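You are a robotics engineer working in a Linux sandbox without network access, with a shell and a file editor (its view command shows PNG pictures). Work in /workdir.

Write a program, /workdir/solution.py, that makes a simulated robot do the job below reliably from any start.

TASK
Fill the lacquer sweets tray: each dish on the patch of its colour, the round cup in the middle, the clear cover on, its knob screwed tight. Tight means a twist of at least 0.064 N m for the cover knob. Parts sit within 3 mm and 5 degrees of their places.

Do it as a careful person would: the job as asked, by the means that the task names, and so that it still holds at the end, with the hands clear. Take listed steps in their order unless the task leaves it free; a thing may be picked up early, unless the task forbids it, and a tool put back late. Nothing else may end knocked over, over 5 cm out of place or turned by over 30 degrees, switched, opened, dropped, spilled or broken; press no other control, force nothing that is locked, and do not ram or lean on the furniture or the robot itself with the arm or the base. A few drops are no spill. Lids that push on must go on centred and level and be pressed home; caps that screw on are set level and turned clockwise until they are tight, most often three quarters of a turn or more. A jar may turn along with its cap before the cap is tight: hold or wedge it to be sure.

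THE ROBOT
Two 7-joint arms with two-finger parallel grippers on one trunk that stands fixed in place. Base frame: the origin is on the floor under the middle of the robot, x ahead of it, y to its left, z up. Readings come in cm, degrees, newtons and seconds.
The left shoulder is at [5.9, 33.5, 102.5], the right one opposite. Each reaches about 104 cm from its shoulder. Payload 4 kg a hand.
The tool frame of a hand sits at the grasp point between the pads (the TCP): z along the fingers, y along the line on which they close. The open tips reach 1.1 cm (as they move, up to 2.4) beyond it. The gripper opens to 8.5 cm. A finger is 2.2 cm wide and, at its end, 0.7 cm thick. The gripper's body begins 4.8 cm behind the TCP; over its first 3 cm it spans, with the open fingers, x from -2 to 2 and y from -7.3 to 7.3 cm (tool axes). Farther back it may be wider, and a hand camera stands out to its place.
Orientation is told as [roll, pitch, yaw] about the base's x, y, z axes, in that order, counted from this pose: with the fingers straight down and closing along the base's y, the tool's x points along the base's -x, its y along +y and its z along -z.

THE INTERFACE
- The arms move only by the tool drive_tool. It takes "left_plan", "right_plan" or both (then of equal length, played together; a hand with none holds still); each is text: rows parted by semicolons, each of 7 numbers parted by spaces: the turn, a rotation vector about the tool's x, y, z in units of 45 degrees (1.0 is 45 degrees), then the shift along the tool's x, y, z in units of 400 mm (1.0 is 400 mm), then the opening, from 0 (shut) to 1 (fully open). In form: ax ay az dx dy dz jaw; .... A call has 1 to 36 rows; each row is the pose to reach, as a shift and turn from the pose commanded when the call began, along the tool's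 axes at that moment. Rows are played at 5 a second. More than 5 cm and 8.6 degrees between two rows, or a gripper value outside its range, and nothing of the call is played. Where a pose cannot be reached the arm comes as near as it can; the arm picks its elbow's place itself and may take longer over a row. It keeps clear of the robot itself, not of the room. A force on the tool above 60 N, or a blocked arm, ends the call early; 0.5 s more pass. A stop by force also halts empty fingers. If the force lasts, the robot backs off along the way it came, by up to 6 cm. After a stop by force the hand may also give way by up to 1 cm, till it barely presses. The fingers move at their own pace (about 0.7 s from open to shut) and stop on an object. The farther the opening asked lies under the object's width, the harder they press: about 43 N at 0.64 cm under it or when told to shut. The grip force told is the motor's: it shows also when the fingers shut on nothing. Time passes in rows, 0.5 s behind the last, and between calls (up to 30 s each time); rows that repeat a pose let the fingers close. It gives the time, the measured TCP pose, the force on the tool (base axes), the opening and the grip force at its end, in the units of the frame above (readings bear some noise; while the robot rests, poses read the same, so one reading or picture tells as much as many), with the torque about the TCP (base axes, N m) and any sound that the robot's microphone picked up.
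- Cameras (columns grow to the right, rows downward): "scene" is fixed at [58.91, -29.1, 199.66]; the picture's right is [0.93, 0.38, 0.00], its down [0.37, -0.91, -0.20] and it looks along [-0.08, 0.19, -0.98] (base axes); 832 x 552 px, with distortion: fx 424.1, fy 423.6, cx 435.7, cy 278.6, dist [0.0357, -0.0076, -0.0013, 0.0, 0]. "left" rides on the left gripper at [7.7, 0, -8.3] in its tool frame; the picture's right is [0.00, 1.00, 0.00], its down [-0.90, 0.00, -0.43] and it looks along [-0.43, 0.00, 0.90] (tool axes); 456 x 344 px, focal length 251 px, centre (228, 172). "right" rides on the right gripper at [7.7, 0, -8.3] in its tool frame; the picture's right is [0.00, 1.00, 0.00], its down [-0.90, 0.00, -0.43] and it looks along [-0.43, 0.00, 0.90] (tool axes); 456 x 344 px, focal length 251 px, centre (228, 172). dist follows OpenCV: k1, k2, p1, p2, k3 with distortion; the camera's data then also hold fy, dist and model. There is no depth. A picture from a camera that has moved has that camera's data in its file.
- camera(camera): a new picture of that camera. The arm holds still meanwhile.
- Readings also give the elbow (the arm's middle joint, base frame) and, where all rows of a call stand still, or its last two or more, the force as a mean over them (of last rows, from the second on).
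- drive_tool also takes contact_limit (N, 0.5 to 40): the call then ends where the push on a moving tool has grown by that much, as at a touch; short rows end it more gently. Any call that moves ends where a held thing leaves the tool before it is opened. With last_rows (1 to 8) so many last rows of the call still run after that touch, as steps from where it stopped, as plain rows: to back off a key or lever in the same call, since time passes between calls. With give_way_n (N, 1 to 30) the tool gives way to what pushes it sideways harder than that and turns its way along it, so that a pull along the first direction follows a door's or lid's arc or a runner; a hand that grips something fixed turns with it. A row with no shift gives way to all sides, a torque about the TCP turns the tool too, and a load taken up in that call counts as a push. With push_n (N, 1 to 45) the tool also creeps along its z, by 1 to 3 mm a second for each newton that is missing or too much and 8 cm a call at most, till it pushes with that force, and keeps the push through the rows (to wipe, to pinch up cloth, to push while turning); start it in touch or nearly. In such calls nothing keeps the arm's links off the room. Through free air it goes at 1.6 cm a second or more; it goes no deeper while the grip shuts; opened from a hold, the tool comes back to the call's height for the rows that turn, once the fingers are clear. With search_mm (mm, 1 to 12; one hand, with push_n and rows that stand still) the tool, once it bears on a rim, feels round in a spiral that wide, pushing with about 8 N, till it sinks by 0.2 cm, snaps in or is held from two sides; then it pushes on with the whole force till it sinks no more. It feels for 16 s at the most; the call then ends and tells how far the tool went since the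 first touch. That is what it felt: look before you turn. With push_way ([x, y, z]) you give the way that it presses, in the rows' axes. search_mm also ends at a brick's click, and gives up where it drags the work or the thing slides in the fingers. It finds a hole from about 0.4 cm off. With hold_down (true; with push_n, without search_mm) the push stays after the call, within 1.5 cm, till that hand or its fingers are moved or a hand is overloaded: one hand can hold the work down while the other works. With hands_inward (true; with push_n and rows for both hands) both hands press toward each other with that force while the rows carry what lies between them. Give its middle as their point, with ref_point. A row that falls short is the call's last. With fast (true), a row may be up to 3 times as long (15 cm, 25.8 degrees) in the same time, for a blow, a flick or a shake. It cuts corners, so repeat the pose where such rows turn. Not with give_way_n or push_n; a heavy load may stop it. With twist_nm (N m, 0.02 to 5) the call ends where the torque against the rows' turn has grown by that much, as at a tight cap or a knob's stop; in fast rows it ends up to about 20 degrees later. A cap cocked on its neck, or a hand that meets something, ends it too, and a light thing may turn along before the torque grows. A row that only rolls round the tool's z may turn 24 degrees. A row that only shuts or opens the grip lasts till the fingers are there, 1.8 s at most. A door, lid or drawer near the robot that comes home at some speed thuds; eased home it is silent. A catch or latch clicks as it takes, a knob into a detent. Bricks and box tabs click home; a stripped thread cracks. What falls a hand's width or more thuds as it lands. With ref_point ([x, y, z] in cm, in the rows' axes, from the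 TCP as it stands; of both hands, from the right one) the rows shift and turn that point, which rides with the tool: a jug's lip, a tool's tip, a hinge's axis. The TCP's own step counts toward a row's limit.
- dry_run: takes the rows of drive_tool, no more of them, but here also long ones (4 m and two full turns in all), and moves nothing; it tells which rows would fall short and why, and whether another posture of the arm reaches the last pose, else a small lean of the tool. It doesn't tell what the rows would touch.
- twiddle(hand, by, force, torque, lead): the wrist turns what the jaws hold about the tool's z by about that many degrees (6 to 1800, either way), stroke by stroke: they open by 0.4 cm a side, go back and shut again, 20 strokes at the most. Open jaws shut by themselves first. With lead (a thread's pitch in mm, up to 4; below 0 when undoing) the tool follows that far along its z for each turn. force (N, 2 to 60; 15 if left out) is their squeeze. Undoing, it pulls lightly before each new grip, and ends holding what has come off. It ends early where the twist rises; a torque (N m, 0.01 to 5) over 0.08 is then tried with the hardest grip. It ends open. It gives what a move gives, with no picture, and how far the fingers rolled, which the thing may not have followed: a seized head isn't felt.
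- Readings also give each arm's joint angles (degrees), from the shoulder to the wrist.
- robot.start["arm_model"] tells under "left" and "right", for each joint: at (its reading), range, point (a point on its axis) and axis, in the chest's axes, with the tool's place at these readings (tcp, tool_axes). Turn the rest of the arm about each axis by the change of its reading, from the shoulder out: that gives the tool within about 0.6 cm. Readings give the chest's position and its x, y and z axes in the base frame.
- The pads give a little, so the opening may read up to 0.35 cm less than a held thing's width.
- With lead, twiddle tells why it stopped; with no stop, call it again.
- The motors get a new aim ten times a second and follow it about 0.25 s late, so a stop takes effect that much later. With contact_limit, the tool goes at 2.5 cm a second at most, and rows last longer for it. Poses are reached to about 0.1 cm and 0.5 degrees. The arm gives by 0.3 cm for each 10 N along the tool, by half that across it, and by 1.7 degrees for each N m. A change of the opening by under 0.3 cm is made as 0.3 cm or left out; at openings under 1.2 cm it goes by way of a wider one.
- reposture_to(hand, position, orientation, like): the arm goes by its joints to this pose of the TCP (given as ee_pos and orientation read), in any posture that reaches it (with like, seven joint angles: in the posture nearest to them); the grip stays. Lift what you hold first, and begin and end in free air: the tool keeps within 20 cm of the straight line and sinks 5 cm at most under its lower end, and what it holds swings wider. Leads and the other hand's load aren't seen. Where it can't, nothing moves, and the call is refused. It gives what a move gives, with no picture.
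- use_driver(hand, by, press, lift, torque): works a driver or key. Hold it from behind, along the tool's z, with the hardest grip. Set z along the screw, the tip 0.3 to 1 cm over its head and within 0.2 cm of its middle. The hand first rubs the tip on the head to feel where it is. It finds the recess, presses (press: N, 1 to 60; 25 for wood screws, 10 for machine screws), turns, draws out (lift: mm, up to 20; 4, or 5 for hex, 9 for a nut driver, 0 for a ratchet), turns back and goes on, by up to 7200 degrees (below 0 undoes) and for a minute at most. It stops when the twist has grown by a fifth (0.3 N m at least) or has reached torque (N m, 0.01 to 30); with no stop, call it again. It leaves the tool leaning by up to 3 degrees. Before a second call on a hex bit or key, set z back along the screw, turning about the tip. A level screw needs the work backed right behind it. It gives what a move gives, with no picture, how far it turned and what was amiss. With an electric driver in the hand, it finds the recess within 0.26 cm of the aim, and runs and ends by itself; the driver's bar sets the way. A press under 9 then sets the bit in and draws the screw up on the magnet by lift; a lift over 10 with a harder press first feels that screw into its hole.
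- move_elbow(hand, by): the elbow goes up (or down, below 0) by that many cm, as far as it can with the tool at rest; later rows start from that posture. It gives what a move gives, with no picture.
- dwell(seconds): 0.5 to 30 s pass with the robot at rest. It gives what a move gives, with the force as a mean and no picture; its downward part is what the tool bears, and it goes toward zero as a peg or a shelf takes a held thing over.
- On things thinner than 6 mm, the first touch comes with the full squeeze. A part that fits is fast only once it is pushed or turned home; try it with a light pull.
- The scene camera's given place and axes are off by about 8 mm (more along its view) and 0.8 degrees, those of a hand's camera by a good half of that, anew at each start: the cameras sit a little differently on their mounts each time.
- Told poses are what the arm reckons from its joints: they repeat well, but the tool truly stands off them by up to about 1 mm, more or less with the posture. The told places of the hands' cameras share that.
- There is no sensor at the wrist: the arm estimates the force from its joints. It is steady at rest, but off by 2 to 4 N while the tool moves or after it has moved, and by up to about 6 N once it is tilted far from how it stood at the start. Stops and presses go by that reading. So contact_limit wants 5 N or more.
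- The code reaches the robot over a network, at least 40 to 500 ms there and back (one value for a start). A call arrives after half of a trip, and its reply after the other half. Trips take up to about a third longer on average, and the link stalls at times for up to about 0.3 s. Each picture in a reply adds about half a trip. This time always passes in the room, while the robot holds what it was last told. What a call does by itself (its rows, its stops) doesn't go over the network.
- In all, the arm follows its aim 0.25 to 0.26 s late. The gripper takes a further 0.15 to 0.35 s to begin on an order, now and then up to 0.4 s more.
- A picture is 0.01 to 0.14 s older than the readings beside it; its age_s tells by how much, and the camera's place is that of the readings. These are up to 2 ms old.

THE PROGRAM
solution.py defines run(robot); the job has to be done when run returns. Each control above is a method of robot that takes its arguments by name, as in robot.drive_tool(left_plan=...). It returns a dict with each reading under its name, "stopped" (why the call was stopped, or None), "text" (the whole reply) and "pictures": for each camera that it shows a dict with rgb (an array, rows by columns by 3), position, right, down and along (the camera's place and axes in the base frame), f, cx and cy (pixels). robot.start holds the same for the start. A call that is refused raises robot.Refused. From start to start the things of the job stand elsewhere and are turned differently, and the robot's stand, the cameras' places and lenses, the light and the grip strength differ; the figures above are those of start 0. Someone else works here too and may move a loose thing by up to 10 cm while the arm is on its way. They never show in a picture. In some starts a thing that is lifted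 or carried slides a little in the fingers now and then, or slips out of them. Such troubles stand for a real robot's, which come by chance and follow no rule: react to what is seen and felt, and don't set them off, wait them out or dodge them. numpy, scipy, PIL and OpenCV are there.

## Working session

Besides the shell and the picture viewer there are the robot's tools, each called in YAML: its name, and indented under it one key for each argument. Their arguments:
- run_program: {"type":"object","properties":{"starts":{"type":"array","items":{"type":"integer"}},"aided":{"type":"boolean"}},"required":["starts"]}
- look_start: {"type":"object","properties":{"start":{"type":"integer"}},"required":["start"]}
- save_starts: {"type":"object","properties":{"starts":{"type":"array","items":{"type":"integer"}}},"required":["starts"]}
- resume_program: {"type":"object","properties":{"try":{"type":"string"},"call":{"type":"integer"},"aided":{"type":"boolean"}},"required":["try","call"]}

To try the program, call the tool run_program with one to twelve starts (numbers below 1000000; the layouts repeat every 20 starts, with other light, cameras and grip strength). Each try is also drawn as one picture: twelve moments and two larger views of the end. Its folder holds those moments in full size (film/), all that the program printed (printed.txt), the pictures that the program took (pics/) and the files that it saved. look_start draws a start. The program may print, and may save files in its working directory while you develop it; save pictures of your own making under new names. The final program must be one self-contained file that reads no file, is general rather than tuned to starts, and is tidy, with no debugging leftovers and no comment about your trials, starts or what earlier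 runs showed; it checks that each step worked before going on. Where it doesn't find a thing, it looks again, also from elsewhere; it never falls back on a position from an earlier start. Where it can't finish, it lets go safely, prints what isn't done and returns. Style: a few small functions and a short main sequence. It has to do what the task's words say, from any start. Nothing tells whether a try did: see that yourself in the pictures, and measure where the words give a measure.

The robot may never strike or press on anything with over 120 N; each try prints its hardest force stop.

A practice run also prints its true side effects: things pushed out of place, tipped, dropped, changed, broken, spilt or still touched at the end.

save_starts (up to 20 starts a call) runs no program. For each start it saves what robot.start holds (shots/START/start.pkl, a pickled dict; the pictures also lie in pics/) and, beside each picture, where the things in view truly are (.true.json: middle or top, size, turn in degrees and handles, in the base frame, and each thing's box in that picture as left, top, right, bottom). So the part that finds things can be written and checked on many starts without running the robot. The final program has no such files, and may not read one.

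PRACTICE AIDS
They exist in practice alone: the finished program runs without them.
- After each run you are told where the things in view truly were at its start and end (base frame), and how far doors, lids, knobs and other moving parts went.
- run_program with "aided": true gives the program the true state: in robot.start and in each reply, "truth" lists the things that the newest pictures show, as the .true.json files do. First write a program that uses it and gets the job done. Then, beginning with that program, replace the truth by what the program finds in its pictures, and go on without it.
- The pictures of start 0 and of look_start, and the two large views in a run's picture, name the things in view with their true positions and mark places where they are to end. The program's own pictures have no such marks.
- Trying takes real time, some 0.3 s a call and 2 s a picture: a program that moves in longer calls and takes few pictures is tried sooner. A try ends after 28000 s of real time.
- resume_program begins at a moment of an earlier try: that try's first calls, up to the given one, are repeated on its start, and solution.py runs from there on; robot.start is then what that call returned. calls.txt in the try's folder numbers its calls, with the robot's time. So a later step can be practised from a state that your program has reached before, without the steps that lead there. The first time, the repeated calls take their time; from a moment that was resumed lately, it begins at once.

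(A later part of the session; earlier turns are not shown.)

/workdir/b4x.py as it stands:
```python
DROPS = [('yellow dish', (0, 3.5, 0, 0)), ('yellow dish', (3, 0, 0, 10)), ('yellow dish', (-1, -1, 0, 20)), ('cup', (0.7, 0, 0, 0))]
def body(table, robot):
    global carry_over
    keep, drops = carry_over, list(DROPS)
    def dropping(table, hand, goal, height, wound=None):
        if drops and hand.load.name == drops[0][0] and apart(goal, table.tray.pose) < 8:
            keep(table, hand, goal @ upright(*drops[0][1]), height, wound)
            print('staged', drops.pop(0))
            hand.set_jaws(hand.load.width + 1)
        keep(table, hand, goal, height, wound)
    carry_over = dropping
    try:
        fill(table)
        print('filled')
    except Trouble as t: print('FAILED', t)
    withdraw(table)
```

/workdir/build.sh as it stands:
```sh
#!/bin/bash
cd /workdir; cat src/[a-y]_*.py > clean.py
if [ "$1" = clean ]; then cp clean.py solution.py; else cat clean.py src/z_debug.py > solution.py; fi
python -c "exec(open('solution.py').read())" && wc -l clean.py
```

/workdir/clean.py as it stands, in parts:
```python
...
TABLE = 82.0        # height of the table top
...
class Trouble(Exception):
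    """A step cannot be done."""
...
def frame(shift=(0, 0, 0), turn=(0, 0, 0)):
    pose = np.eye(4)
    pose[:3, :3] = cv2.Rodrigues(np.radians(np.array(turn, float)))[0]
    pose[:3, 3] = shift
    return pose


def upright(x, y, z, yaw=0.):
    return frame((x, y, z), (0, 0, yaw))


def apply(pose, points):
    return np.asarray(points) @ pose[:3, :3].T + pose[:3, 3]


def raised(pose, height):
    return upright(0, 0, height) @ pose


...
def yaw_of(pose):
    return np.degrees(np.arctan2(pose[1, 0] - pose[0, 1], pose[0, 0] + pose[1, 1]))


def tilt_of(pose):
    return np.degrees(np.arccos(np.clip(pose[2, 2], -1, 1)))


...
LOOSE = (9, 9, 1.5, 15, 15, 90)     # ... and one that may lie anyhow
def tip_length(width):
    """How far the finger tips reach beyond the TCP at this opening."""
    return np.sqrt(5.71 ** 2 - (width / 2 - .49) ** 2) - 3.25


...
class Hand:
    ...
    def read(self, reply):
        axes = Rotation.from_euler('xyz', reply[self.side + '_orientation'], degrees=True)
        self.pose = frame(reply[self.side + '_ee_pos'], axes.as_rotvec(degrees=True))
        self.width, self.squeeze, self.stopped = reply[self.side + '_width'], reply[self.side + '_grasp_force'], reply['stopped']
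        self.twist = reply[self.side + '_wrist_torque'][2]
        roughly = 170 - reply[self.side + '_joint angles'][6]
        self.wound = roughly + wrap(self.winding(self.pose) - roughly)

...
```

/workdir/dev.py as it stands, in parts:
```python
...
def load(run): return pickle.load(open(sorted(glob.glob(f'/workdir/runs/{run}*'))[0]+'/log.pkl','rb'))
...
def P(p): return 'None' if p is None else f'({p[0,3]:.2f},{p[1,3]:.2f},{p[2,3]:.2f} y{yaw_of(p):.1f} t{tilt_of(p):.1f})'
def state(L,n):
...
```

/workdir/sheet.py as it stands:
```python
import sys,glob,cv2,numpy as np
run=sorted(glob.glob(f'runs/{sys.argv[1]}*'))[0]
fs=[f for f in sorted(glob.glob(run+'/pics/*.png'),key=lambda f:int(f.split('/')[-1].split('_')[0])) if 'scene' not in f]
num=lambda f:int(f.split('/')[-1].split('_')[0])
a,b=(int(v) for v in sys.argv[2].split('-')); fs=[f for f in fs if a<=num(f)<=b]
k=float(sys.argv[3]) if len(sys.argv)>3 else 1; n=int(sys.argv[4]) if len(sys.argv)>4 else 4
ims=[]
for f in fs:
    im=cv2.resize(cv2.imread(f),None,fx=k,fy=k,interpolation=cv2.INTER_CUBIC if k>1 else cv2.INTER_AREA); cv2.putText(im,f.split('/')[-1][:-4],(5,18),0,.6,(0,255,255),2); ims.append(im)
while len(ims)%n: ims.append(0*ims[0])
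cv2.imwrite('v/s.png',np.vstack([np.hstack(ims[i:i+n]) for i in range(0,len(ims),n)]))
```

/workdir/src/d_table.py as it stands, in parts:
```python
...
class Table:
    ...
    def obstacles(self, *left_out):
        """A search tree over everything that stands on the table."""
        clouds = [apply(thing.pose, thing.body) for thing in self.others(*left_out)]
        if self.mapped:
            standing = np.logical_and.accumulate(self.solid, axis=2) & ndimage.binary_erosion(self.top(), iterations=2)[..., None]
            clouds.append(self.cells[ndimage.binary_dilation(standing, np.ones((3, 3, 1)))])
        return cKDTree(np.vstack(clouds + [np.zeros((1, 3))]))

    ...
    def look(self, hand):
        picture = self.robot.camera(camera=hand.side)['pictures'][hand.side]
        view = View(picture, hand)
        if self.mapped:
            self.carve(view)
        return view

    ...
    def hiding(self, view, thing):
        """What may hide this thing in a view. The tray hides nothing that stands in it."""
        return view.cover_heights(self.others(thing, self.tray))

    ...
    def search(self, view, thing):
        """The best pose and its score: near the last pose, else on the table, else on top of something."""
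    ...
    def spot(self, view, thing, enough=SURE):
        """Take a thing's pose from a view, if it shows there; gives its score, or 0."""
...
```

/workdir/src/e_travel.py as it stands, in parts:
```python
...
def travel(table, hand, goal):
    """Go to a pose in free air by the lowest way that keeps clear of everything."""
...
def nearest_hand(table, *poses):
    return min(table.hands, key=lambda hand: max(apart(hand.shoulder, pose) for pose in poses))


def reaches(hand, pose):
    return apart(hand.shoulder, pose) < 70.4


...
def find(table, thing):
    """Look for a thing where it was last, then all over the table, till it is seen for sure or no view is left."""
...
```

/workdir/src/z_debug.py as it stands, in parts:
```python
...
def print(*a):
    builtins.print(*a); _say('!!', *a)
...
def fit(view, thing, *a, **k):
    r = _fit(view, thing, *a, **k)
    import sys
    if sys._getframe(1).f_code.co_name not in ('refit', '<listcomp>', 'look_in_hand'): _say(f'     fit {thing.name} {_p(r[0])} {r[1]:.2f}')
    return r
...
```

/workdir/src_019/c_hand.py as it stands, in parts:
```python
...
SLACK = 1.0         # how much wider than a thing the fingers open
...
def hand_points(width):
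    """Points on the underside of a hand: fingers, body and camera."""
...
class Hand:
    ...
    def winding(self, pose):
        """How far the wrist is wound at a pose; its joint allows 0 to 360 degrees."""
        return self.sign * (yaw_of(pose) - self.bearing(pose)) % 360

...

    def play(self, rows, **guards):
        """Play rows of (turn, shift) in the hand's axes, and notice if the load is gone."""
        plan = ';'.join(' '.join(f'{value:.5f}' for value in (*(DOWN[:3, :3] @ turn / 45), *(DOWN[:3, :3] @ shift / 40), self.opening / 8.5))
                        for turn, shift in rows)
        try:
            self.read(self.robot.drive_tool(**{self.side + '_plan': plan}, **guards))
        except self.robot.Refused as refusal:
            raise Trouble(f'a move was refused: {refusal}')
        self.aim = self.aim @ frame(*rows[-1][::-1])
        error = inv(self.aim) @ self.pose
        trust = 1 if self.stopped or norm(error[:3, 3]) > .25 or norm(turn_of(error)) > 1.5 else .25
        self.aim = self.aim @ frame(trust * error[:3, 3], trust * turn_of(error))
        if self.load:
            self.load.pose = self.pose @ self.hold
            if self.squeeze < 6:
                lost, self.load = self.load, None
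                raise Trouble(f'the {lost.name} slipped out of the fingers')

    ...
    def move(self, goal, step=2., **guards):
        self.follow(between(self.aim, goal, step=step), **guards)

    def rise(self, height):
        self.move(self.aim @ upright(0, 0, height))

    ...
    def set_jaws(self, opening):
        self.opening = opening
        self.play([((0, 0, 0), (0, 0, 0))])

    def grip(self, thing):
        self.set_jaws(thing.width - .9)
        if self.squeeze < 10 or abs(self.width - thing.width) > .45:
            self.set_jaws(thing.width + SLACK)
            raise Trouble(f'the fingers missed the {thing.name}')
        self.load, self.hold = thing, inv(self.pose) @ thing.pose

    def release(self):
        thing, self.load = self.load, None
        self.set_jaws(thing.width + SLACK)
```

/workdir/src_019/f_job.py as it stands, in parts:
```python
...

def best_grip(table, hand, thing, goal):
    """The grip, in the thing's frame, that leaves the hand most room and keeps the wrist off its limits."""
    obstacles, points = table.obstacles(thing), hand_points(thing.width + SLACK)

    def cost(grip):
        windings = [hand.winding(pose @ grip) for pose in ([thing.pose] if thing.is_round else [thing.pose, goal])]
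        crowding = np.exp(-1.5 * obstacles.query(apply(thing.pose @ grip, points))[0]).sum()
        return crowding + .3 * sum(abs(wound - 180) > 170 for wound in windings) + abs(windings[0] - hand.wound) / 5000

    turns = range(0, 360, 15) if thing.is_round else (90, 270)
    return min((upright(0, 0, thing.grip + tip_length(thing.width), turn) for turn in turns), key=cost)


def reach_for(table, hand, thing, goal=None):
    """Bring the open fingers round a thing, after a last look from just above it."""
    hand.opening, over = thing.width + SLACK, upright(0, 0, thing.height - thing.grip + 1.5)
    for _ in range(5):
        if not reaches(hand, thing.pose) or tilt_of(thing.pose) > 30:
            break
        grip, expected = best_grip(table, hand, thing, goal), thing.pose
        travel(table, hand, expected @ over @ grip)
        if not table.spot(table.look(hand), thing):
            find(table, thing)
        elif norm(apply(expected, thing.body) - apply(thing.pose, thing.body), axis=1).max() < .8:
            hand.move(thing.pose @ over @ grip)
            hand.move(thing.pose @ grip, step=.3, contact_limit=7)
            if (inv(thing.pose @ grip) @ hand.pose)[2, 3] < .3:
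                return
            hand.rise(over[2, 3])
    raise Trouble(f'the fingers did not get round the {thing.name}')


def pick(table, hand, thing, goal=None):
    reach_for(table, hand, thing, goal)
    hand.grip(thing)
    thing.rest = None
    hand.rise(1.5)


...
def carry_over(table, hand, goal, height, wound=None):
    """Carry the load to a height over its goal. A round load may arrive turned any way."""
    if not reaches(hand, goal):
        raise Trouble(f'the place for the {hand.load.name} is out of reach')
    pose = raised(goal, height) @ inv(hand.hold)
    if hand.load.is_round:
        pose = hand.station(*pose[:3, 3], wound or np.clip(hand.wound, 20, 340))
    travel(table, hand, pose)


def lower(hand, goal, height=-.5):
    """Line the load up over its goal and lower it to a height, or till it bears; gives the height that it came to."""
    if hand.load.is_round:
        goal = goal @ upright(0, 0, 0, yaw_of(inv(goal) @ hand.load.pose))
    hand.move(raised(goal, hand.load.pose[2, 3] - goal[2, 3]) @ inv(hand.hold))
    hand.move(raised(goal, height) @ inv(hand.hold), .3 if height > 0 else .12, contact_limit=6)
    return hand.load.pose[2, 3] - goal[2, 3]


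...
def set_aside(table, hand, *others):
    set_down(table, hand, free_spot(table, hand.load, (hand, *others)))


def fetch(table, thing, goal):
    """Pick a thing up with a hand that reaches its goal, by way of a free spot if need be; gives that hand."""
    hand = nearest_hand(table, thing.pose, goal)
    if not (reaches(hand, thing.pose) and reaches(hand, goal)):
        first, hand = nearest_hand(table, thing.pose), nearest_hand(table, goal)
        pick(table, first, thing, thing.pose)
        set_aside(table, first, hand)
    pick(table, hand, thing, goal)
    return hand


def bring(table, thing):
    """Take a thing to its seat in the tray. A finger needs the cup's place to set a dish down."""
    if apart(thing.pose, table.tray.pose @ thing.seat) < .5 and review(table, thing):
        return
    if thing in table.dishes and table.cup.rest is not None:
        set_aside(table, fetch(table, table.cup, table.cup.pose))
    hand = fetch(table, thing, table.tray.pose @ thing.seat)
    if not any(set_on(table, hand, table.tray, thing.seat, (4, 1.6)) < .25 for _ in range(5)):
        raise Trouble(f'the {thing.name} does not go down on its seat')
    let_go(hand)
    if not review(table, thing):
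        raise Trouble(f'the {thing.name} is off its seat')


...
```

View /workdir/v/s.png

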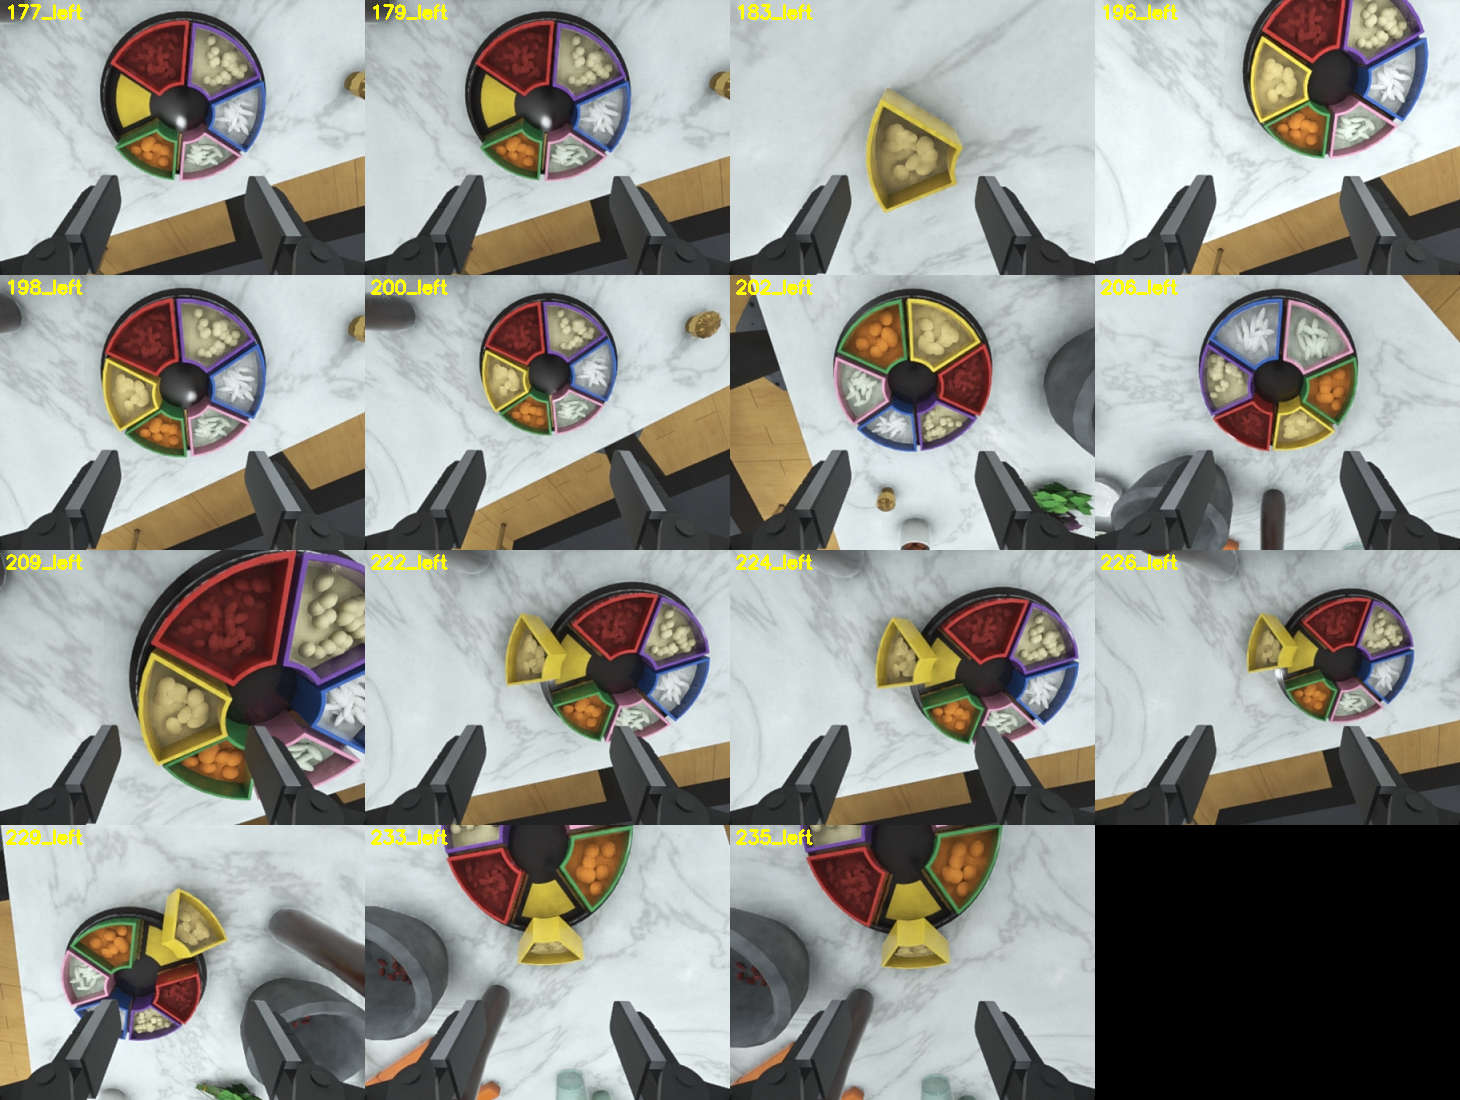

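```bash
cd /workdir && python - <<'EOF'
p='src/f_job.py'; s=open(p).read()
s=s.replace("tilt_of(thing.pose) > 30:", "tilt_of(thing.pose) > 50:")
s=s.replace("""        crowding = np.exp(-1.5 * obstacles.query(apply(thing.pose @ grip, points))[0]).sum()
""","""        placed = apply(thing.pose @ grip, points)
        crowding = np.exp(-1.5 * obstacles.query(placed)[0]).sum() + np.exp(-1.5 * (placed[:, 2] - TABLE)).sum()
""")
open(p,'w').write(s)
EOF
python mkresume.py 019_start40 145 b4x.py
```

```text
1044 clean.py
```

resume_program:
  try: "019_start40"
  call: 145

```text
start 40: the program ran to its end; ended at 543 s after 127 calls; force stops 0; side effects: none; picture: runs/026_start40/film.png
truly, at the start (base frame, cm): lacquer sweets tray middle [61.5, 3.2, 83.0], turned -88.0 degrees; red sweets dish middle [67.2, 20.3, 83.5], turned -109.0 degrees; yellow sweets dish middle [55.3, 46.1, 83.5], turned 177.0 degrees; green sweets dish middle [67.9, -12.9, 83.5], turned -97.0 degrees; pink sweets dish middle [55.6, 20.3, 83.5], turned 97.0 degrees; blue sweets dish middle [68.3, 33.2, 83.5], turned -60.0 degrees; purple sweets dish middle [49.2, -13.5, 83.5], turned 92.0 degrees; round sweets cup middle [60.6, -25.5, 84.2], turned 24.0 degrees; clear tray cover middle [56.8, -44.5, 85.0], turned -140.0 degrees; cover knob middle [56.3, -16.1, 83.5], turned -126.0 degrees
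truly, at the end (base frame, cm): lacquer sweets tray middle [61.5, 3.2, 83.0], turned -88.0 degrees; red sweets dish middle [67.2, 3.4, 84.3], turned -88.0 degrees; yellow sweets dish middle [63.8, 9.1, 86.1], turned -36.0 degrees; green sweets dish middle [58.5, 8.1, 84.3], turned 33.0 degrees; pink sweets dish middle [55.8, 3.0, 84.3], turned 93.0 degrees; blue sweets dish middle [58.9, -1.8, 84.3], turned 153.0 degrees; purple sweets dish middle [64.5, -1.5, 84.3], turned -147.0 degrees; round sweets cup middle [60.6, -25.5, 84.2], turned 24.0 degrees; clear tray cover middle [56.8, -44.5, 85.0], turned -140.0 degrees; cover knob middle [56.3, -16.1, 83.5], turned -126.0 degrees; lime middle [78.0, -47.0, 84.0], turned -80.0 degrees
truly, parts that move: citrus press ram slides from 0 (shut) to 70 (open) mm: 0 at the start, 0 to 0 on the way, 0 at the end
Trouble: the yellow dish slipped out of the fingers
staged ('yellow dish', (0, 3.5, 0, 0))
Trouble: the yellow dish slipped out of the fingers
Trouble: the fingers did not get round the yellow dish
Trouble: the fingers did not get round the yellow dish
Trouble: the fingers did not get round the yellow dish
FAILED gave up on the yellow dish
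```

```bash
cd /workdir && cut -c1-230 runs/026_start40/debug.txt | grep -v "lower\|let_go" | sed -n '/staged/,$p' | head -70; rm -f v/s.png; python sheet.py 026 200-260 0.8 4
```

```text
!! staged ('yellow dish', (0, 3.5, 0, 0))
  25 t366.3 l n1 (61.09,10.02,90.54 y152.3 t0.2) w175 j7 21.2 jaw 6.72 0.0 F[0.2, 0.6, -2.1] Tz 0.06   
!! Trouble: the yellow dish slipped out of the fingers
> make_safe 
  26 t367.7 l n3 (61.12,10.05,95.59 y152.4 t0.2) w175 j7 19.4 jaw 6.72 0.0 F[-0.7, 0.4, -0.2] Tz -0.1   
> find  yellow dish
  27 t369.5 l n5 (61.10,10.02,98.99 y152.3 t0.2) w175 j7 18.9 jaw 6.72 0.0 F[-0.2, -0.6, -0.8] Tz -0.17   
  28 LOOK left
     search yellow dish (64.54,9.44,85.49 y54.0 t12.2) 0.69
  29 t372.5 l n6 (64.54,9.48,103.93 y153.1 t0.1) w175 j7 14.0 jaw 6.72 0.1 F[-0.5, -1.1, -0.9] Tz -0.06   
  30 LOOK left
     search yellow dish (64.58,9.16,85.58 y55.9 t3.9) 0.80
> bring  yellow dish
> pick  left yellow dish
  31 t376.0 l n8 (64.20,8.94,91.96 y145.8 t0.1) w169 j7 25.4 jaw 6.72 0.2 F[-0.9, 1.0, 0.1] Tz -0.02   
  32 LOOK left
     search yellow dish (63.63,9.27,84.59 y53.6 t11.0) 0.81
  33 t378.2 l n4 (64.79,8.81,90.92 y143.5 t0.2) w166 j7 27.6 jaw 6.72 0.0 F[0.1, 0.2, -0.4] Tz 0.01   
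  34 LOOK left
     search yellow dish (63.19,9.22,84.61 y55.6 t21.4) 0.83
  35 t379.9 l n1 (64.80,8.82,91.16 y143.5 t0.2) w166 j7 27.5 jaw 6.72 0.1 F[0.1, 1.0, -1.0] Tz -0.1   
  36 t384.7 l n20 (57.18,8.96,91.14 y-110.3 t0.3) w275 j7 -66.0 jaw 6.72 0.0 F[-0.1, 0.7, -0.6] Tz 0.03   
  37 t388.4 l n14 (65.57,9.14,91.17 y-34.4 t0.3) w348 j7 -143.3 jaw 6.72 0.1 F[0.5, -0.5, -1.1] Tz 0.09   
  38 t390.5 l n3 (65.50,9.19,90.90 y-34.4 t14.0) w348 j7 -166.4 jaw 6.72 0.0 F[-0.2, -1.1, -1.8] Tz -0.01 {'contact_limit': 10}  ['left hand out of reach, approached as far as the arm can: row 3 (row 3: joint 4, 6 at its end (1 is
  39 LOOK left
     search yellow dish (63.23,9.11,84.80 y57.4 t27.4) 0.87
  40 t392.1 l n3 (65.39,9.17,90.74 y-34.4 t14.3) w348 j7 -166.1 jaw 6.72 0.1 F[0.5, -0.4, -1.4] Tz 0.06   ['left hand out of reach, approached as far as the arm can: row 1 (row 1: joint 4, 6 at its end (1 is at the shoulder); shor
  41 t394.0 l n10 (65.08,9.34,90.36 y-34.0 t15.6) w348 j7 -166.7 jaw 6.72 0.1 F[-0.8, -0.4, -2.2] Tz -0.02 {'contact_limit': 7}  ['left hand out of reach, approached as far as the arm can: row 3 (row 3: joint 4, 6 at its end (1 is
  42 t395.0 l n2 (65.03,9.28,90.32 y-34.0 t15.7) w348 j7 -166.3 jaw 6.72 0.1 F[0.3, -1.7, -2.2] Tz -0.16   ['left hand out of reach, approached as far as the arm can: row 1 (row 1: joint 4, 6 at its end (1 is at the shoulder); sho
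  43 t397.1 l n3 (65.03,9.32,91.75 y-33.8 t0.1) w349 j7 -149.3 jaw 6.72 0.0 F[-1.0, -0.4, -1.3] Tz 0.08   
  44 t398.7 l n4 (66.22,9.20,91.67 y-32.9 t0.1) w349 j7 -151.2 jaw 6.72 0.2 F[-0.7, -0.1, -1.5] Tz 0.02   
  45 t400.5 l n4 (66.20,9.23,91.16 y-32.5 t12.6) w349 j7 -166.3 jaw 6.72 0.0 F[-0.3, -0.7, -0.8] Tz 0.08 {'contact_limit': 10}  ['left hand out of reach, approached as far as the arm can: row 3 (row 3: the arm is stretched; short 
  46 LOOK left
     search yellow dish (63.21,9.13,84.76 y57.5 t27.4) 0.69
  47 t402.4 l n2 (66.20,9.23,91.16 y-32.5 t12.6) w349 j7 -166.3 jaw 6.72 0.1 F[-0.2, -0.5, -1.0] Tz 0.08   ['left hand out of reach, approached as far as the arm can: row 1 (row 1: the arm is stretched; short by 0.3 cm and 7.0 deg
  48 t404.2 l n12 (65.77,9.30,90.73 y-32.7 t14.0) w349 j7 -167.7 jaw 6.72 0.0 F[1.4, 0.4, -1.0] Tz -0.04 {'contact_limit': 7}  ['left hand out of reach, approached as far as the arm can: row 3 (row 3: joint 4, 6 at its end (1 is a
  49 t405.3 l n2 (65.79,9.43,91.23 y-32.6 t13.9) w349 j7 -168.1 jaw 6.72 0.1 F[0.5, 0.1, -1.3] Tz -0.21   ['left hand out of reach, approached as far as the arm can: row 1 (row 1: joint 4, 6 at its end (1 is at the shoulder); shor
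  50 t407.3 l n2 (65.78,9.48,91.70 y-32.6 t0.4) w349 j7 -149.0 jaw 6.72 0.0 F[-0.5, -0.2, -0.6] Tz -0.03   
  51 t408.8 l n4 (66.18,9.22,91.62 y-32.6 t0.3) w349 j7 -149.3 jaw 6.72 0.0 F[0.2, -0.5, -0.1] Tz -0.02   
  52 t410.9 l n4 (66.06,9.25,91.03 y-32.3 t13.3) w350 j7 -168.1 jaw 6.72 0.0 F[0.2, 0.6, -1.7] Tz 0.02 {'contact_limit': 10}  ['left hand out of reach, approached as far as the arm can: row 3 (row 3: joint 4, 6 at its end (1 is at
  53 LOOK left
     search yellow dish (63.22,9.14,84.77 y57.5 t27.4) 0.71
  54 t412.8 l n2 (65.96,9.22,91.11 y-32.3 t13.4) w350 j7 -168.2 jaw 6.72 0.1 F[0.4, 1.3, -0.8] Tz -0.11   ['left hand out of reach, approached as far as the arm can: row 1 (row 1: joint 4, 6 at its end (1 is at the shoulder); shor
  55 t414.2 l n12 (65.64,9.38,90.61 y-32.3 t14.7) w350 j7 -168.1 jaw 6.72 0.0 F[-0.9, 0.0, -2.0] Tz 0.04 {'contact_limit': 7}  ['left hand out of reach, approached as far as the arm can: row 3 (row 3: joint 4, 6 at its end (1 is a
  56 t415.9 l n2 (65.60,9.43,91.20 y-32.3 t14.4) w350 j7 -168.1 jaw 6.72 0.0 F[-0.1, 0.7, -1.7] Tz -0.04   ['left hand out of reach, approached as far as the arm can: row 1 (row 1: joint 4, 6 at its end (1 is at the shoulder); sho
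!! Trouble: the fingers did not get round the yellow dish
> make_safe 
  57 t417.7 l n3 (65.64,9.55,91.99 y-32.3 t14.0) w350 j7 -168.2 jaw 6.72 0.0 F[0.1, 0.8, -1.5] Tz -0.15   ['left hand out of reach, approached as far as the arm can: row 1 (row 1: joint 4, 6 at its end (1 is at the shoulder); shor
> find  yellow dish
  58 t420.4 l n7 (63.16,9.12,98.98 y-33.3 t0.4) w350 j7 -148.3 jaw 6.72 0.0 F[-0.6, 0.0, -1.3] Tz -0.06   
  59 LOOK left
     search yellow dish (63.22,9.11,84.59 y56.8 t27.0) 0.89
> bring  yellow dish
> pick  left yellow dish
  60 t423.6 l n7 (66.13,9.32,91.14 y-33.3 t0.3) w349 j7 -147.1 jaw 6.72 0.1 F[0.1, 0.5, -1.7] Tz -0.04   
  61 t425.5 l n4 (66.15,9.32,90.78 y-33.4 t13.2) w349 j7 -164.6 jaw 6.72 0.1 F[0.5, 0.1, -2.1] Tz -0.12 {'contact_limit': 10}  ['left hand out of reach, approached as far as the arm can: row 3 (row 3: joint 4, 6 at its end (1 is a
  62 LOOK left
     search yellow dish (63.21,9.18,84.80 y57.3 t27.6) 0.71
  63 t427.8 l n3 (65.99,9.36,90.69 y-33.4 t13.9) w349 j7 -166.9 jaw 6.72 0.0 F[0.7, 0.0, -0.6] Tz 0.04   ['left hand out of reach, approached as far as the arm can: row 1 (row 1: joint 4, 6 at its end (1 is at the shoulder); short
  64 t429.3 l n10 (65.63,9.39,90.26 y-33.4 t15.0) w349 j7 -166.2 jaw 6.72 0.0 F[0.0, -1.1, -1.0] Tz 0.0 {'contact_limit': 7}  ['left hand out of reach, approached as far as the arm can: row 3 (row 3: joint 4, 6 at its end (1 is at
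  65 t430.4 l n2 (65.70,9.48,90.93 y-33.0 t14.7) w349 j7 -167.3 jaw 6.72 0.2 F[-0.4, -1.3, -1.4] Tz -0.09   ['left hand out of reach, approached as far as the arm can: row 1 (row 1: joint 4, 6 at its end (1 is at the shoulder); sh
  66 t432.4 l n2 (65.65,9.45,91.78 y-33.4 t0.1) w349 j7 -146.8 jaw 6.72 0.0 F[-1.2, -1.0, -1.6] Tz -0.22   
  67 t434.0 l n4 (66.15,9.35,91.65 y-32.9 t0.0) w349 j7 -148.0 jaw 6.72 0.0 F[-0.2, -1.3, -1.1] Tz -0.13   
  68 t436.1 l n4 (66.13,9.36,91.04 y-32.7 t12.9) w349 j7 -166.2 jaw 6.72 0.0 F[-0.1, 0.2, -2.7] Tz -0.11 {'contact_limit': 10}  ['left hand out of reach, approached as far as the arm can: row 3 (row 3: joint 6 at its end (1 is at 
  69 LOOK left
     search yellow dish (63.19,9.19,84.73 y57.5 t27.7) 0.71
  70 t438.2 l n3 (66.08,9.33,91.02 y-32.9 t13.2) w349 j7 -167.1 jaw 6.72 0.0 F[-0.1, 0.1, -1.3] Tz -0.05   ['left hand out of reach, approached as far as the arm can: row 1 (row 1: joint 4, 6 at its end (1 is at the shoulder); sho
  71 t439.6 l n12 (65.71,9.34,90.71 y-32.9 t14.1) w349 j7 -167.5 jaw 6.72 0.0 F[-1.4, 0.2, -2.2] Tz -0.32 {'contact_limit': 7}  ['left hand out of reach, approached as far as the arm can: row 3 (row 3: joint 4, 6 at its end (1 is 
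  72 t440.8 l n2 (65.72,9.52,91.33 y-32.8 t14.0) w349 j7 -167.9 jaw 6.72 0.1 F[-1.4, 0.4, -1.6] Tz -0.17   ['left hand out of reach, approached as far as the arm can: row 1 (row 1: joint 4, 6 at its end (1 is at the shoulder); sho
  73 t443.2 l n5 (66.17,9.32,91.18 y-32.7 t0.2) w349 j7 -147.9 jaw 6.72 0.1 F[-1.2, 0.1, -0.9] Tz 0.09   
```

View /workdir/v/s.png

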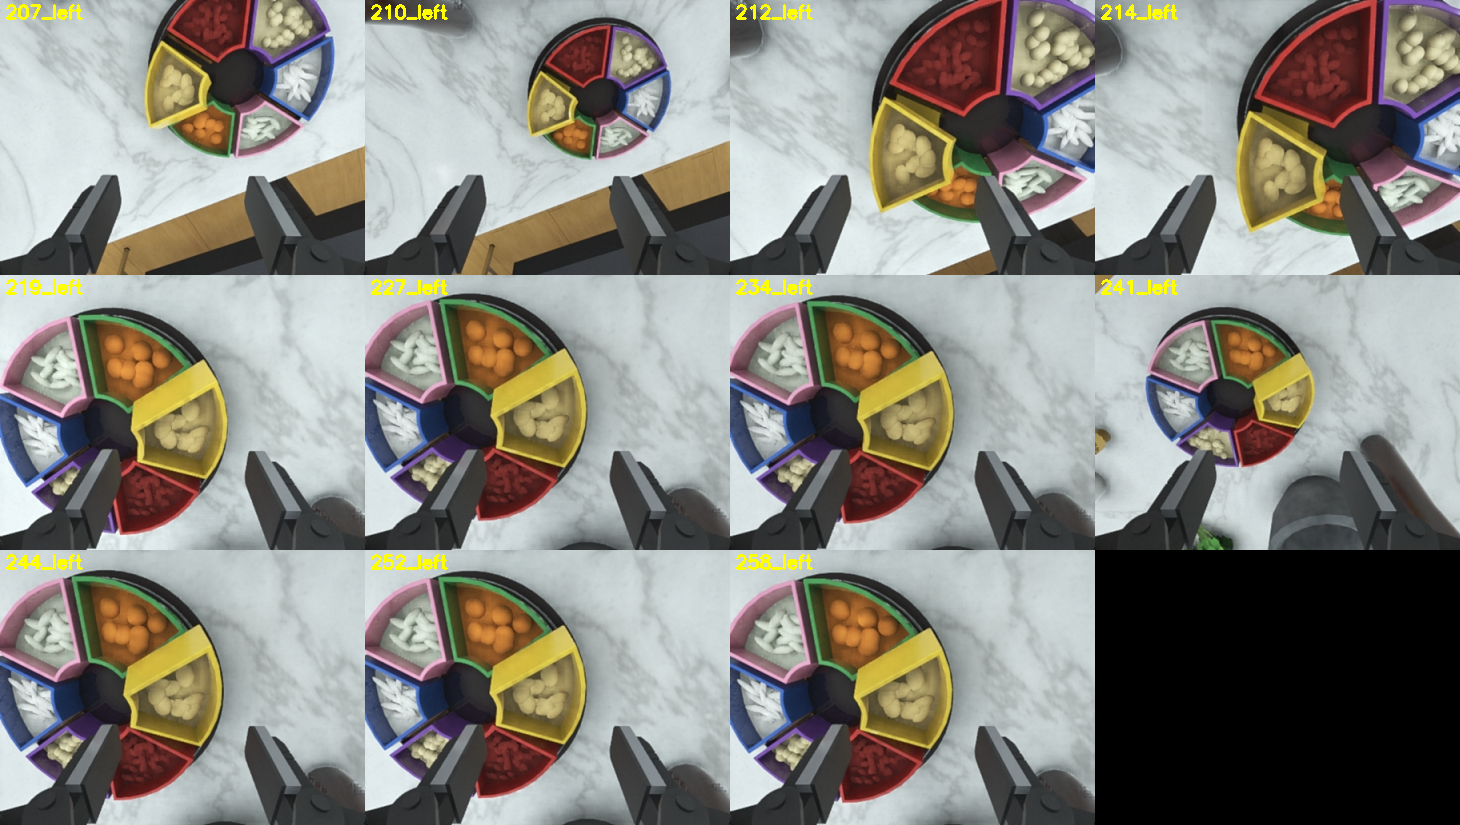

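```bash
cd /workdir && ./build.sh >/dev/null && cat > t19.py <<'EOF'
from dev import *
for run,ns in (('026',(28,30,32,34,39,59)),('025',(17,29,41,43,45,48,51,53))):
    L=load(run)
    for n in ns:
        t,v,k=state(L,n); th=t.dishes[1]; H=t.hiding(v,th)
        pose,score=t.search(v,th); out=[f'{P(pose)} {score:.2f}']
        p=pose
        for i in range(3):
            p,s=fit(v,th,p,H,LOOSE,.8); out.append(f'{P(p)} {s:.2f}')
        c=upright(0,0,3)
        ms=[fit(v,th,pose@c@frame(turn=tt)@inv(c),H,LOOSE,.8) for tt in ((20,0,0),(-20,0,0),(0,20,0),(0,-20,0))]
        p,s=max(ms,key=itemgetter(1))
        print(run,n,*out,sep='\n    '); print('    multi',P(p),f'{s:.2f}')
EOF
python t19.py
```

```text
026
    28
    (64.54,9.44,85.49 y54.0 t12.2) 0.69
    (64.80,9.37,85.92 y54.9 t16.5) 0.69
    (64.98,9.43,86.27 y55.9 t20.5) 0.65
    (65.05,9.45,86.41 y56.2 t21.8) 0.74
    multi (63.22,9.45,85.47 y56.8 t21.9) 0.85
026
    30
    (64.58,9.16,85.58 y55.9 t3.9) 0.80
    (64.68,9.20,85.72 y55.9 t5.8) 0.80
    (64.71,9.20,85.75 y55.9 t6.2) 0.80
    (64.72,9.20,85.77 y55.9 t6.4) 0.80
    multi (64.78,9.17,85.85 y55.9 t7.1) 0.81
026
    32
    (63.63,9.27,84.59 y53.6 t11.0) 0.81
    (63.38,9.29,84.53 y54.6 t16.3) 0.83
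    (63.32,9.28,84.53 y54.9 t17.8) 0.83
    (63.31,9.28,84.54 y54.9 t18.1) 0.83
    multi (63.26,9.30,84.53 y55.0 t19.2) 0.84
026
    34
    (63.19,9.22,84.61 y55.6 t21.4) 0.83
    (63.15,9.19,84.63 y56.0 t22.5) 0.83
    (63.15,9.19,84.64 y56.0 t22.8) 0.83
    (63.14,9.19,84.64 y56.1 t22.9) 0.83
    multi (63.25,9.22,84.60 y55.2 t19.8) 0.85
026
    39
    (63.23,9.11,84.80 y57.4 t27.4) 0.87
    (63.23,9.11,84.80 y57.4 t27.4) 0.87
    (63.23,9.11,84.80 y57.4 t27.4) 0.87
    (63.23,9.11,84.80 y57.4 t27.4) 0.87
    multi (63.22,9.12,84.82 y57.4 t27.5) 0.87
026
    59
    (63.22,9.11,84.59 y56.8 t27.0) 0.89
    (63.15,9.13,84.73 y57.1 t27.4) 0.83
    (62.55,9.35,85.90 y58.0 t30.5) 0.73
    (62.44,9.37,86.14 y58.7 t31.3) 0.73
    multi (63.08,9.16,84.85 y57.2 t27.8) 0.80
025
    17
    (64.01,8.34,83.39 y60.2 t1.1) 1.00
    (64.02,8.34,83.40 y60.2 t1.0) 1.00
    (64.02,8.34,83.41 y60.2 t0.9) 1.00
    (64.03,8.34,83.41 y60.2 t0.8) 1.00
    multi (63.84,8.30,83.37 y60.4 t4.8) 1.00
025
    29
    (63.78,8.27,83.16 y60.6 t4.1) 1.00
    (63.78,8.27,83.16 y60.6 t4.2) 1.00
    (63.78,8.27,83.16 y60.6 t4.2) 1.00
    (63.78,8.27,83.16 y60.6 t4.2) 1.00
    multi (63.77,8.27,83.15 y60.6 t4.3) 1.00
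025
    41
    (66.10,11.58,83.29 y59.0 t34.4) 0.79
    (66.12,11.50,83.57 y59.3 t36.8) 0.82
    (66.12,11.49,83.59 y59.2 t36.9) 0.82
    (66.12,11.49,83.60 y59.2 t36.9) 0.82
    multi (66.11,11.53,83.49 y59.1 t36.1) 0.84
025
    43
    (66.14,11.46,83.53 y59.1 t36.0) 0.72
    (66.14,11.45,83.55 y59.1 t36.3) 0.72
    (66.14,11.45,83.55 y59.1 t36.3) 0.72
    (66.15,11.45,83.54 y59.2 t36.2) 0.72
    multi (66.13,11.46,83.57 y59.2 t36.7) 0.72
025
    45
    (66.17,11.50,83.68 y59.4 t36.7) 0.61
    (66.17,11.49,83.72 y59.4 t36.8) 0.63
    (66.17,11.50,83.72 y59.4 t36.9) 0.61
    (66.18,11.49,83.71 y59.1 t36.7) 0.63
    multi (66.13,11.51,83.75 y59.9 t37.2) 0.63
025
    48
    (66.42,11.58,82.00 y67.5 t0.0) 0.41
    (66.49,12.81,80.75 y61.4 t14.7) 0.39
    (66.38,13.20,79.79 y61.1 t20.9) 0.39
    (66.36,13.22,79.67 y61.0 t21.4) 0.39
    multi (65.43,11.38,83.80 y60.4 t24.9) 0.46
025
    51
    (66.18,11.51,83.25 y59.9 t39.0) 0.80
    (66.17,11.51,83.26 y60.0 t39.0) 0.78
    (66.17,11.51,83.25 y60.0 t39.0) 0.78
    (66.17,11.51,83.25 y60.0 t39.0) 0.78
    multi (66.16,11.48,83.32 y59.9 t39.2) 0.80
025
    53
    (66.16,11.51,83.30 y59.9 t39.2) 0.81
    (66.16,11.51,83.30 y59.9 t39.2) 0.81
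    (66.15,11.50,83.32 y60.0 t39.2) 0.78
    (66.13,11.48,83.37 y60.2 t39.3) 0.78
    multi (66.14,11.51,83.31 y60.2 t39.2) 0.80
```

```bash
cd /workdir && python - <<'EOF'
p='src/f_job.py'; s=open(p).read()
old=s[s.index("def best_grip("):s.index("def pick(")]
new='''def grip_pose(thing, turn):
    """The level pose of a hand that grips a thing. It reaches deeper round one that lies tilted."""
    x, y, z = apply(thing.pose, (0, 0, thing.grip))
    return upright(x, y, z + tip_length(thing.width) - tilt_of(thing.pose) / 40, yaw_of(thing.pose) + turn)


def best_turn(table, hand, thing, goal):
    """The turn of the hand against a thing that leaves it most room and keeps the wrist off its limits."""
    obstacles, points = table.obstacles(thing), hand_points(hand.opening)

    def cost(turn):
        grip = grip_pose(thing, turn)
        windings = [hand.winding(pose) for pose in ([grip] if thing.is_round else [grip, goal @ upright(0, 0, 0, turn)])]
        crowding = np.exp(-1.5 * obstacles.query(apply(grip, points))[0]).sum()
        return crowding + .3 * sum(abs(wound - 180) > 170 for wound in windings) + abs(windings[0] - hand.wound) / 5000

    return min(range(0, 360, 15) if thing.is_round else (90, 270), key=cost)


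def reach_for(table, hand, thing, goal=None):
    """Bring the open fingers round a thing, after a last look from just above it."""
    for _ in range(6):
        expected, tilt = thing.pose, tilt_of(thing.pose)
        if not reaches(hand, expected) or tilt > 55:
            break
        hand.opening, over = min(thing.width + SLACK + tilt / 25, 8.5), thing.height - thing.grip + 1.5 + tilt / 15
        turn = best_turn(table, hand, thing, goal)
        travel(table, hand, raised(grip_pose(thing, turn), over))
        if not table.spot(table.look(hand), thing):
            find(table, thing)
        elif norm(apply(expected, thing.body) - apply(thing.pose, thing.body), axis=1).max() < .8:
            grip = grip_pose(thing, turn)
            hand.move(raised(grip, over))
            hand.move(grip, step=.3, contact_limit=7)
            if hand.pose[2, 3] - grip[2, 3] < .3 + tilt / 40:
                return
            hand.rise(over)
    raise Trouble(f'the fingers did not get round the {thing.name}')


'''
s=s.replace(old,new)
old=s[s.index("def fetch(table"):s.index("def bring(")]
new='''def fetch(table, thing, goal):
    """Pick a thing up level, with a hand that reaches its goal, by way of a free spot if need be; gives that hand."""
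    for _ in range(3):
        hand = nearest_hand(table, thing.pose, goal)
        if not (reaches(hand, thing.pose) and reaches(hand, goal)):
            hand = nearest_hand(table, thing.pose)
        pick(table, hand, thing, goal if reaches(hand, goal) else thing.pose)
        if reaches(hand, goal) and tilt_of(hand.hold) < 3:
            return hand
        set_aside(table, hand, nearest_hand(table, goal))
    raise Trouble(f'the {thing.name} was not taken up level')


'''
s=s.replace(old,new)
s=s.replace("    pose = raised(goal, height) @ inv(hand.hold)\n    if hand.load.is_round:","    pose = hand.placing(raised(goal, height))\n    if hand.load.is_round:")
s=s.replace("hand.move(raised(goal, hand.load.pose[2, 3] - goal[2, 3]) @ inv(hand.hold))","hand.move(hand.placing(raised(goal, hand.load.pose[2, 3] - goal[2, 3])))")
s=s.replace("hand.move(raised(goal, height) @ inv(hand.hold), .3","hand.move(hand.placing(raised(goal, height)), .3")
open(p,'w').write(s)
p='src/c_hand.py'; s=open(p).read()
s=s.replace('''    def play(self, rows''','''    def placing(self, goal):
        """The pose that brings the load to a goal. A load held far from level is left so."""
        return goal @ inv(self.hold if tilt_of(self.hold) < 8 else upright(*self.hold[:3, 3], yaw_of(self.hold)))

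    def play(self, rows''')
s=s.replace('''        self.set_jaws(thing.width - .9)
        if self.squeeze < 10 or abs(self.width - thing.width) > .45:
            self.set_jaws(thing.width + SLACK)
''','''        opening = self.opening
        self.set_jaws(thing.width - .9)
        if self.squeeze < 10 or not -.45 < self.width - thing.width < .45 + tilt_of(thing.pose) / 25:
            self.set_jaws(opening)
''')
s=s.replace('''        thing, self.load = self.load, None
        self.set_jaws(thing.width + SLACK)
''','''        self.load = None
        self.set_jaws(min(self.width + SLACK, 8.5))
''')
open(p,'w').write(s)
EOF
grep -n "best_grip\|inv(hand.hold)" src/*.py; sed -n '/def close/,/bring(table, cover)/p;/def bring/,/off its seat/p' src/f_job.py
python mkresume.py 019_start40 145 b4x.py
```

```text
def bring(table, thing):
    """Take a thing to its seat in the tray. A finger needs the cup's place to set a dish down."""
    if apart(thing.pose, table.tray.pose @ thing.seat) < .5 and review(table, thing):
        return
    if thing in table.dishes and table.cup.rest is not None:
        set_aside(table, fetch(table, table.cup, table.cup.pose))
    hand = fetch(table, thing, table.tray.pose @ thing.seat)
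    if not any(set_on(table, hand, table.tray, thing.seat, (4, 1.6)) < .25 for _ in range(5)):
        raise Trouble(f'the {thing.name} does not go down on its seat')
    let_go(hand)
    if not review(table, thing):
        raise Trouble(f'the {thing.name} is off its seat')
def close(table, cover):
    """Put the cover on the filled tray. If it has fallen on the tray, take it off first."""
    if apart(cover.pose, table.tray.pose) < 2 * cover.radius:
        set_aside(table, fetch(table, cover, cover.pose))
    fill(table)
    bring(table, cover)
1058 clean.py
```

```bash
cd /workdir && python - <<'EOF'
p='src/c_hand.py'; s=open(p).read()
s=s.replace('''        self.load = None
        self.set_jaws(min(self.width + SLACK, 8.5))
''','''        thing, self.load = self.load, None
        self.set_jaws(min(max(self.width, thing.width) + SLACK, 8.5))
''')
open(p,'w').write(s)
p='src/f_job.py'; s=open(p).read()
s=s.replace('''def fetch(table''','''def take_away(table, thing, *others):
    """Move a thing to a free spot, which these other hands reach too."""
    hand = nearest_hand(table, thing.pose)
    pick(table, hand, thing, thing.pose)
    set_aside(table, hand, *others)


def fetch(table''')
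old=s[s.index("def fetch(table"):s.index("def bring(")]
new='''def fetch(table, thing, goal):
    """Pick a thing up level, with a hand that reaches its goal, by way of a free spot if need be; gives that hand."""
    for _ in range(3):
        hand = nearest_hand(table, thing.pose, goal)
        if not (reaches(hand, thing.pose) and reaches(hand, goal)):
            take_away(table, thing, nearest_hand(table, goal))
            continue
        pick(table, hand, thing, goal)
        if tilt_of(hand.hold) < 3:
            return hand
        set_aside(table, hand)
    raise Trouble(f'the {thing.name} could not be taken up level')


'''
s=s.replace(old,new)
s=s.replace("set_aside(table, fetch(table, table.cup, table.cup.pose))","take_away(table, table.cup)")
s=s.replace("set_aside(table, fetch(table, cover, cover.pose))","take_away(table, cover)")
open(p,'w').write(s)
EOF
python mkresume.py 019_start40 145 b4x.py
```

```text
1066 clean.py
```

resume_program:
  try: "019_start40"
  call: 145

```text
start 40: the program ran to its end; ended at 783 s after 195 calls; force stops 0; side effects: none; picture: runs/027_start40/film.png
truly, at the start (base frame, cm): lacquer sweets tray middle [61.5, 3.2, 83.0], turned -88.0 degrees; red sweets dish middle [67.2, 20.3, 83.5], turned -109.0 degrees; yellow sweets dish middle [55.3, 46.1, 83.5], turned 177.0 degrees; green sweets dish middle [67.9, -12.9, 83.5], turned -97.0 degrees; pink sweets dish middle [55.6, 20.3, 83.5], turned 97.0 degrees; blue sweets dish middle [68.3, 33.2, 83.5], turned -60.0 degrees; purple sweets dish middle [49.2, -13.5, 83.5], turned 92.0 degrees; round sweets cup middle [60.6, -25.5, 84.2], turned 24.0 degrees; clear tray cover middle [56.8, -44.5, 85.0], turned -140.0 degrees; cover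 knob middle [56.3, -16.1, 83.5], turned -126.0 degrees
truly, at the end (base frame, cm): lacquer sweets tray middle [61.5, 3.2, 83.0], turned -88.0 degrees; red sweets dish middle [67.2, 3.4, 84.3], turned -88.0 degrees; yellow sweets dish middle [64.1, 8.2, 84.3], turned -28.0 degrees; green sweets dish middle [58.5, 8.1, 84.3], turned 32.0 degrees; pink sweets dish middle [55.8, 3.0, 84.3], turned 93.0 degrees; blue sweets dish middle [58.9, -1.8, 84.3], turned 153.0 degrees; purple sweets dish middle [64.5, -1.5, 84.3], turned -147.0 degrees; round sweets cup middle [62.7, -21.9, 84.9], turned -30.0 degrees; clear tray cover middle [56.8, -44.5, 85.0], turned -140.0 degrees; cover knob middle [56.3, -16.1, 83.5], turned -126.0 degrees; lime middle [78.0, -47.0, 84.0], turned -80.0 degrees; tea cup middle [78.0, 45.0, 84.1], turned -86.0 degrees
truly, parts that move: citrus press ram slides from 0 (shut) to 70 (open) mm: 0 at the start, 0 to 0 on the way, 0 at the end
Trouble: the yellow dish slipped out of the fingers
staged ('yellow dish', (0, 3.5, 0, 0))
Trouble: the yellow dish slipped out of the fingers
Trouble: the cup slipped out of the fingers
Trouble: the cup was not found
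Trouble: the cup was not found
Trouble: the cup was not found
Trouble: the cup was not found
FAILED gave up on the cup
```

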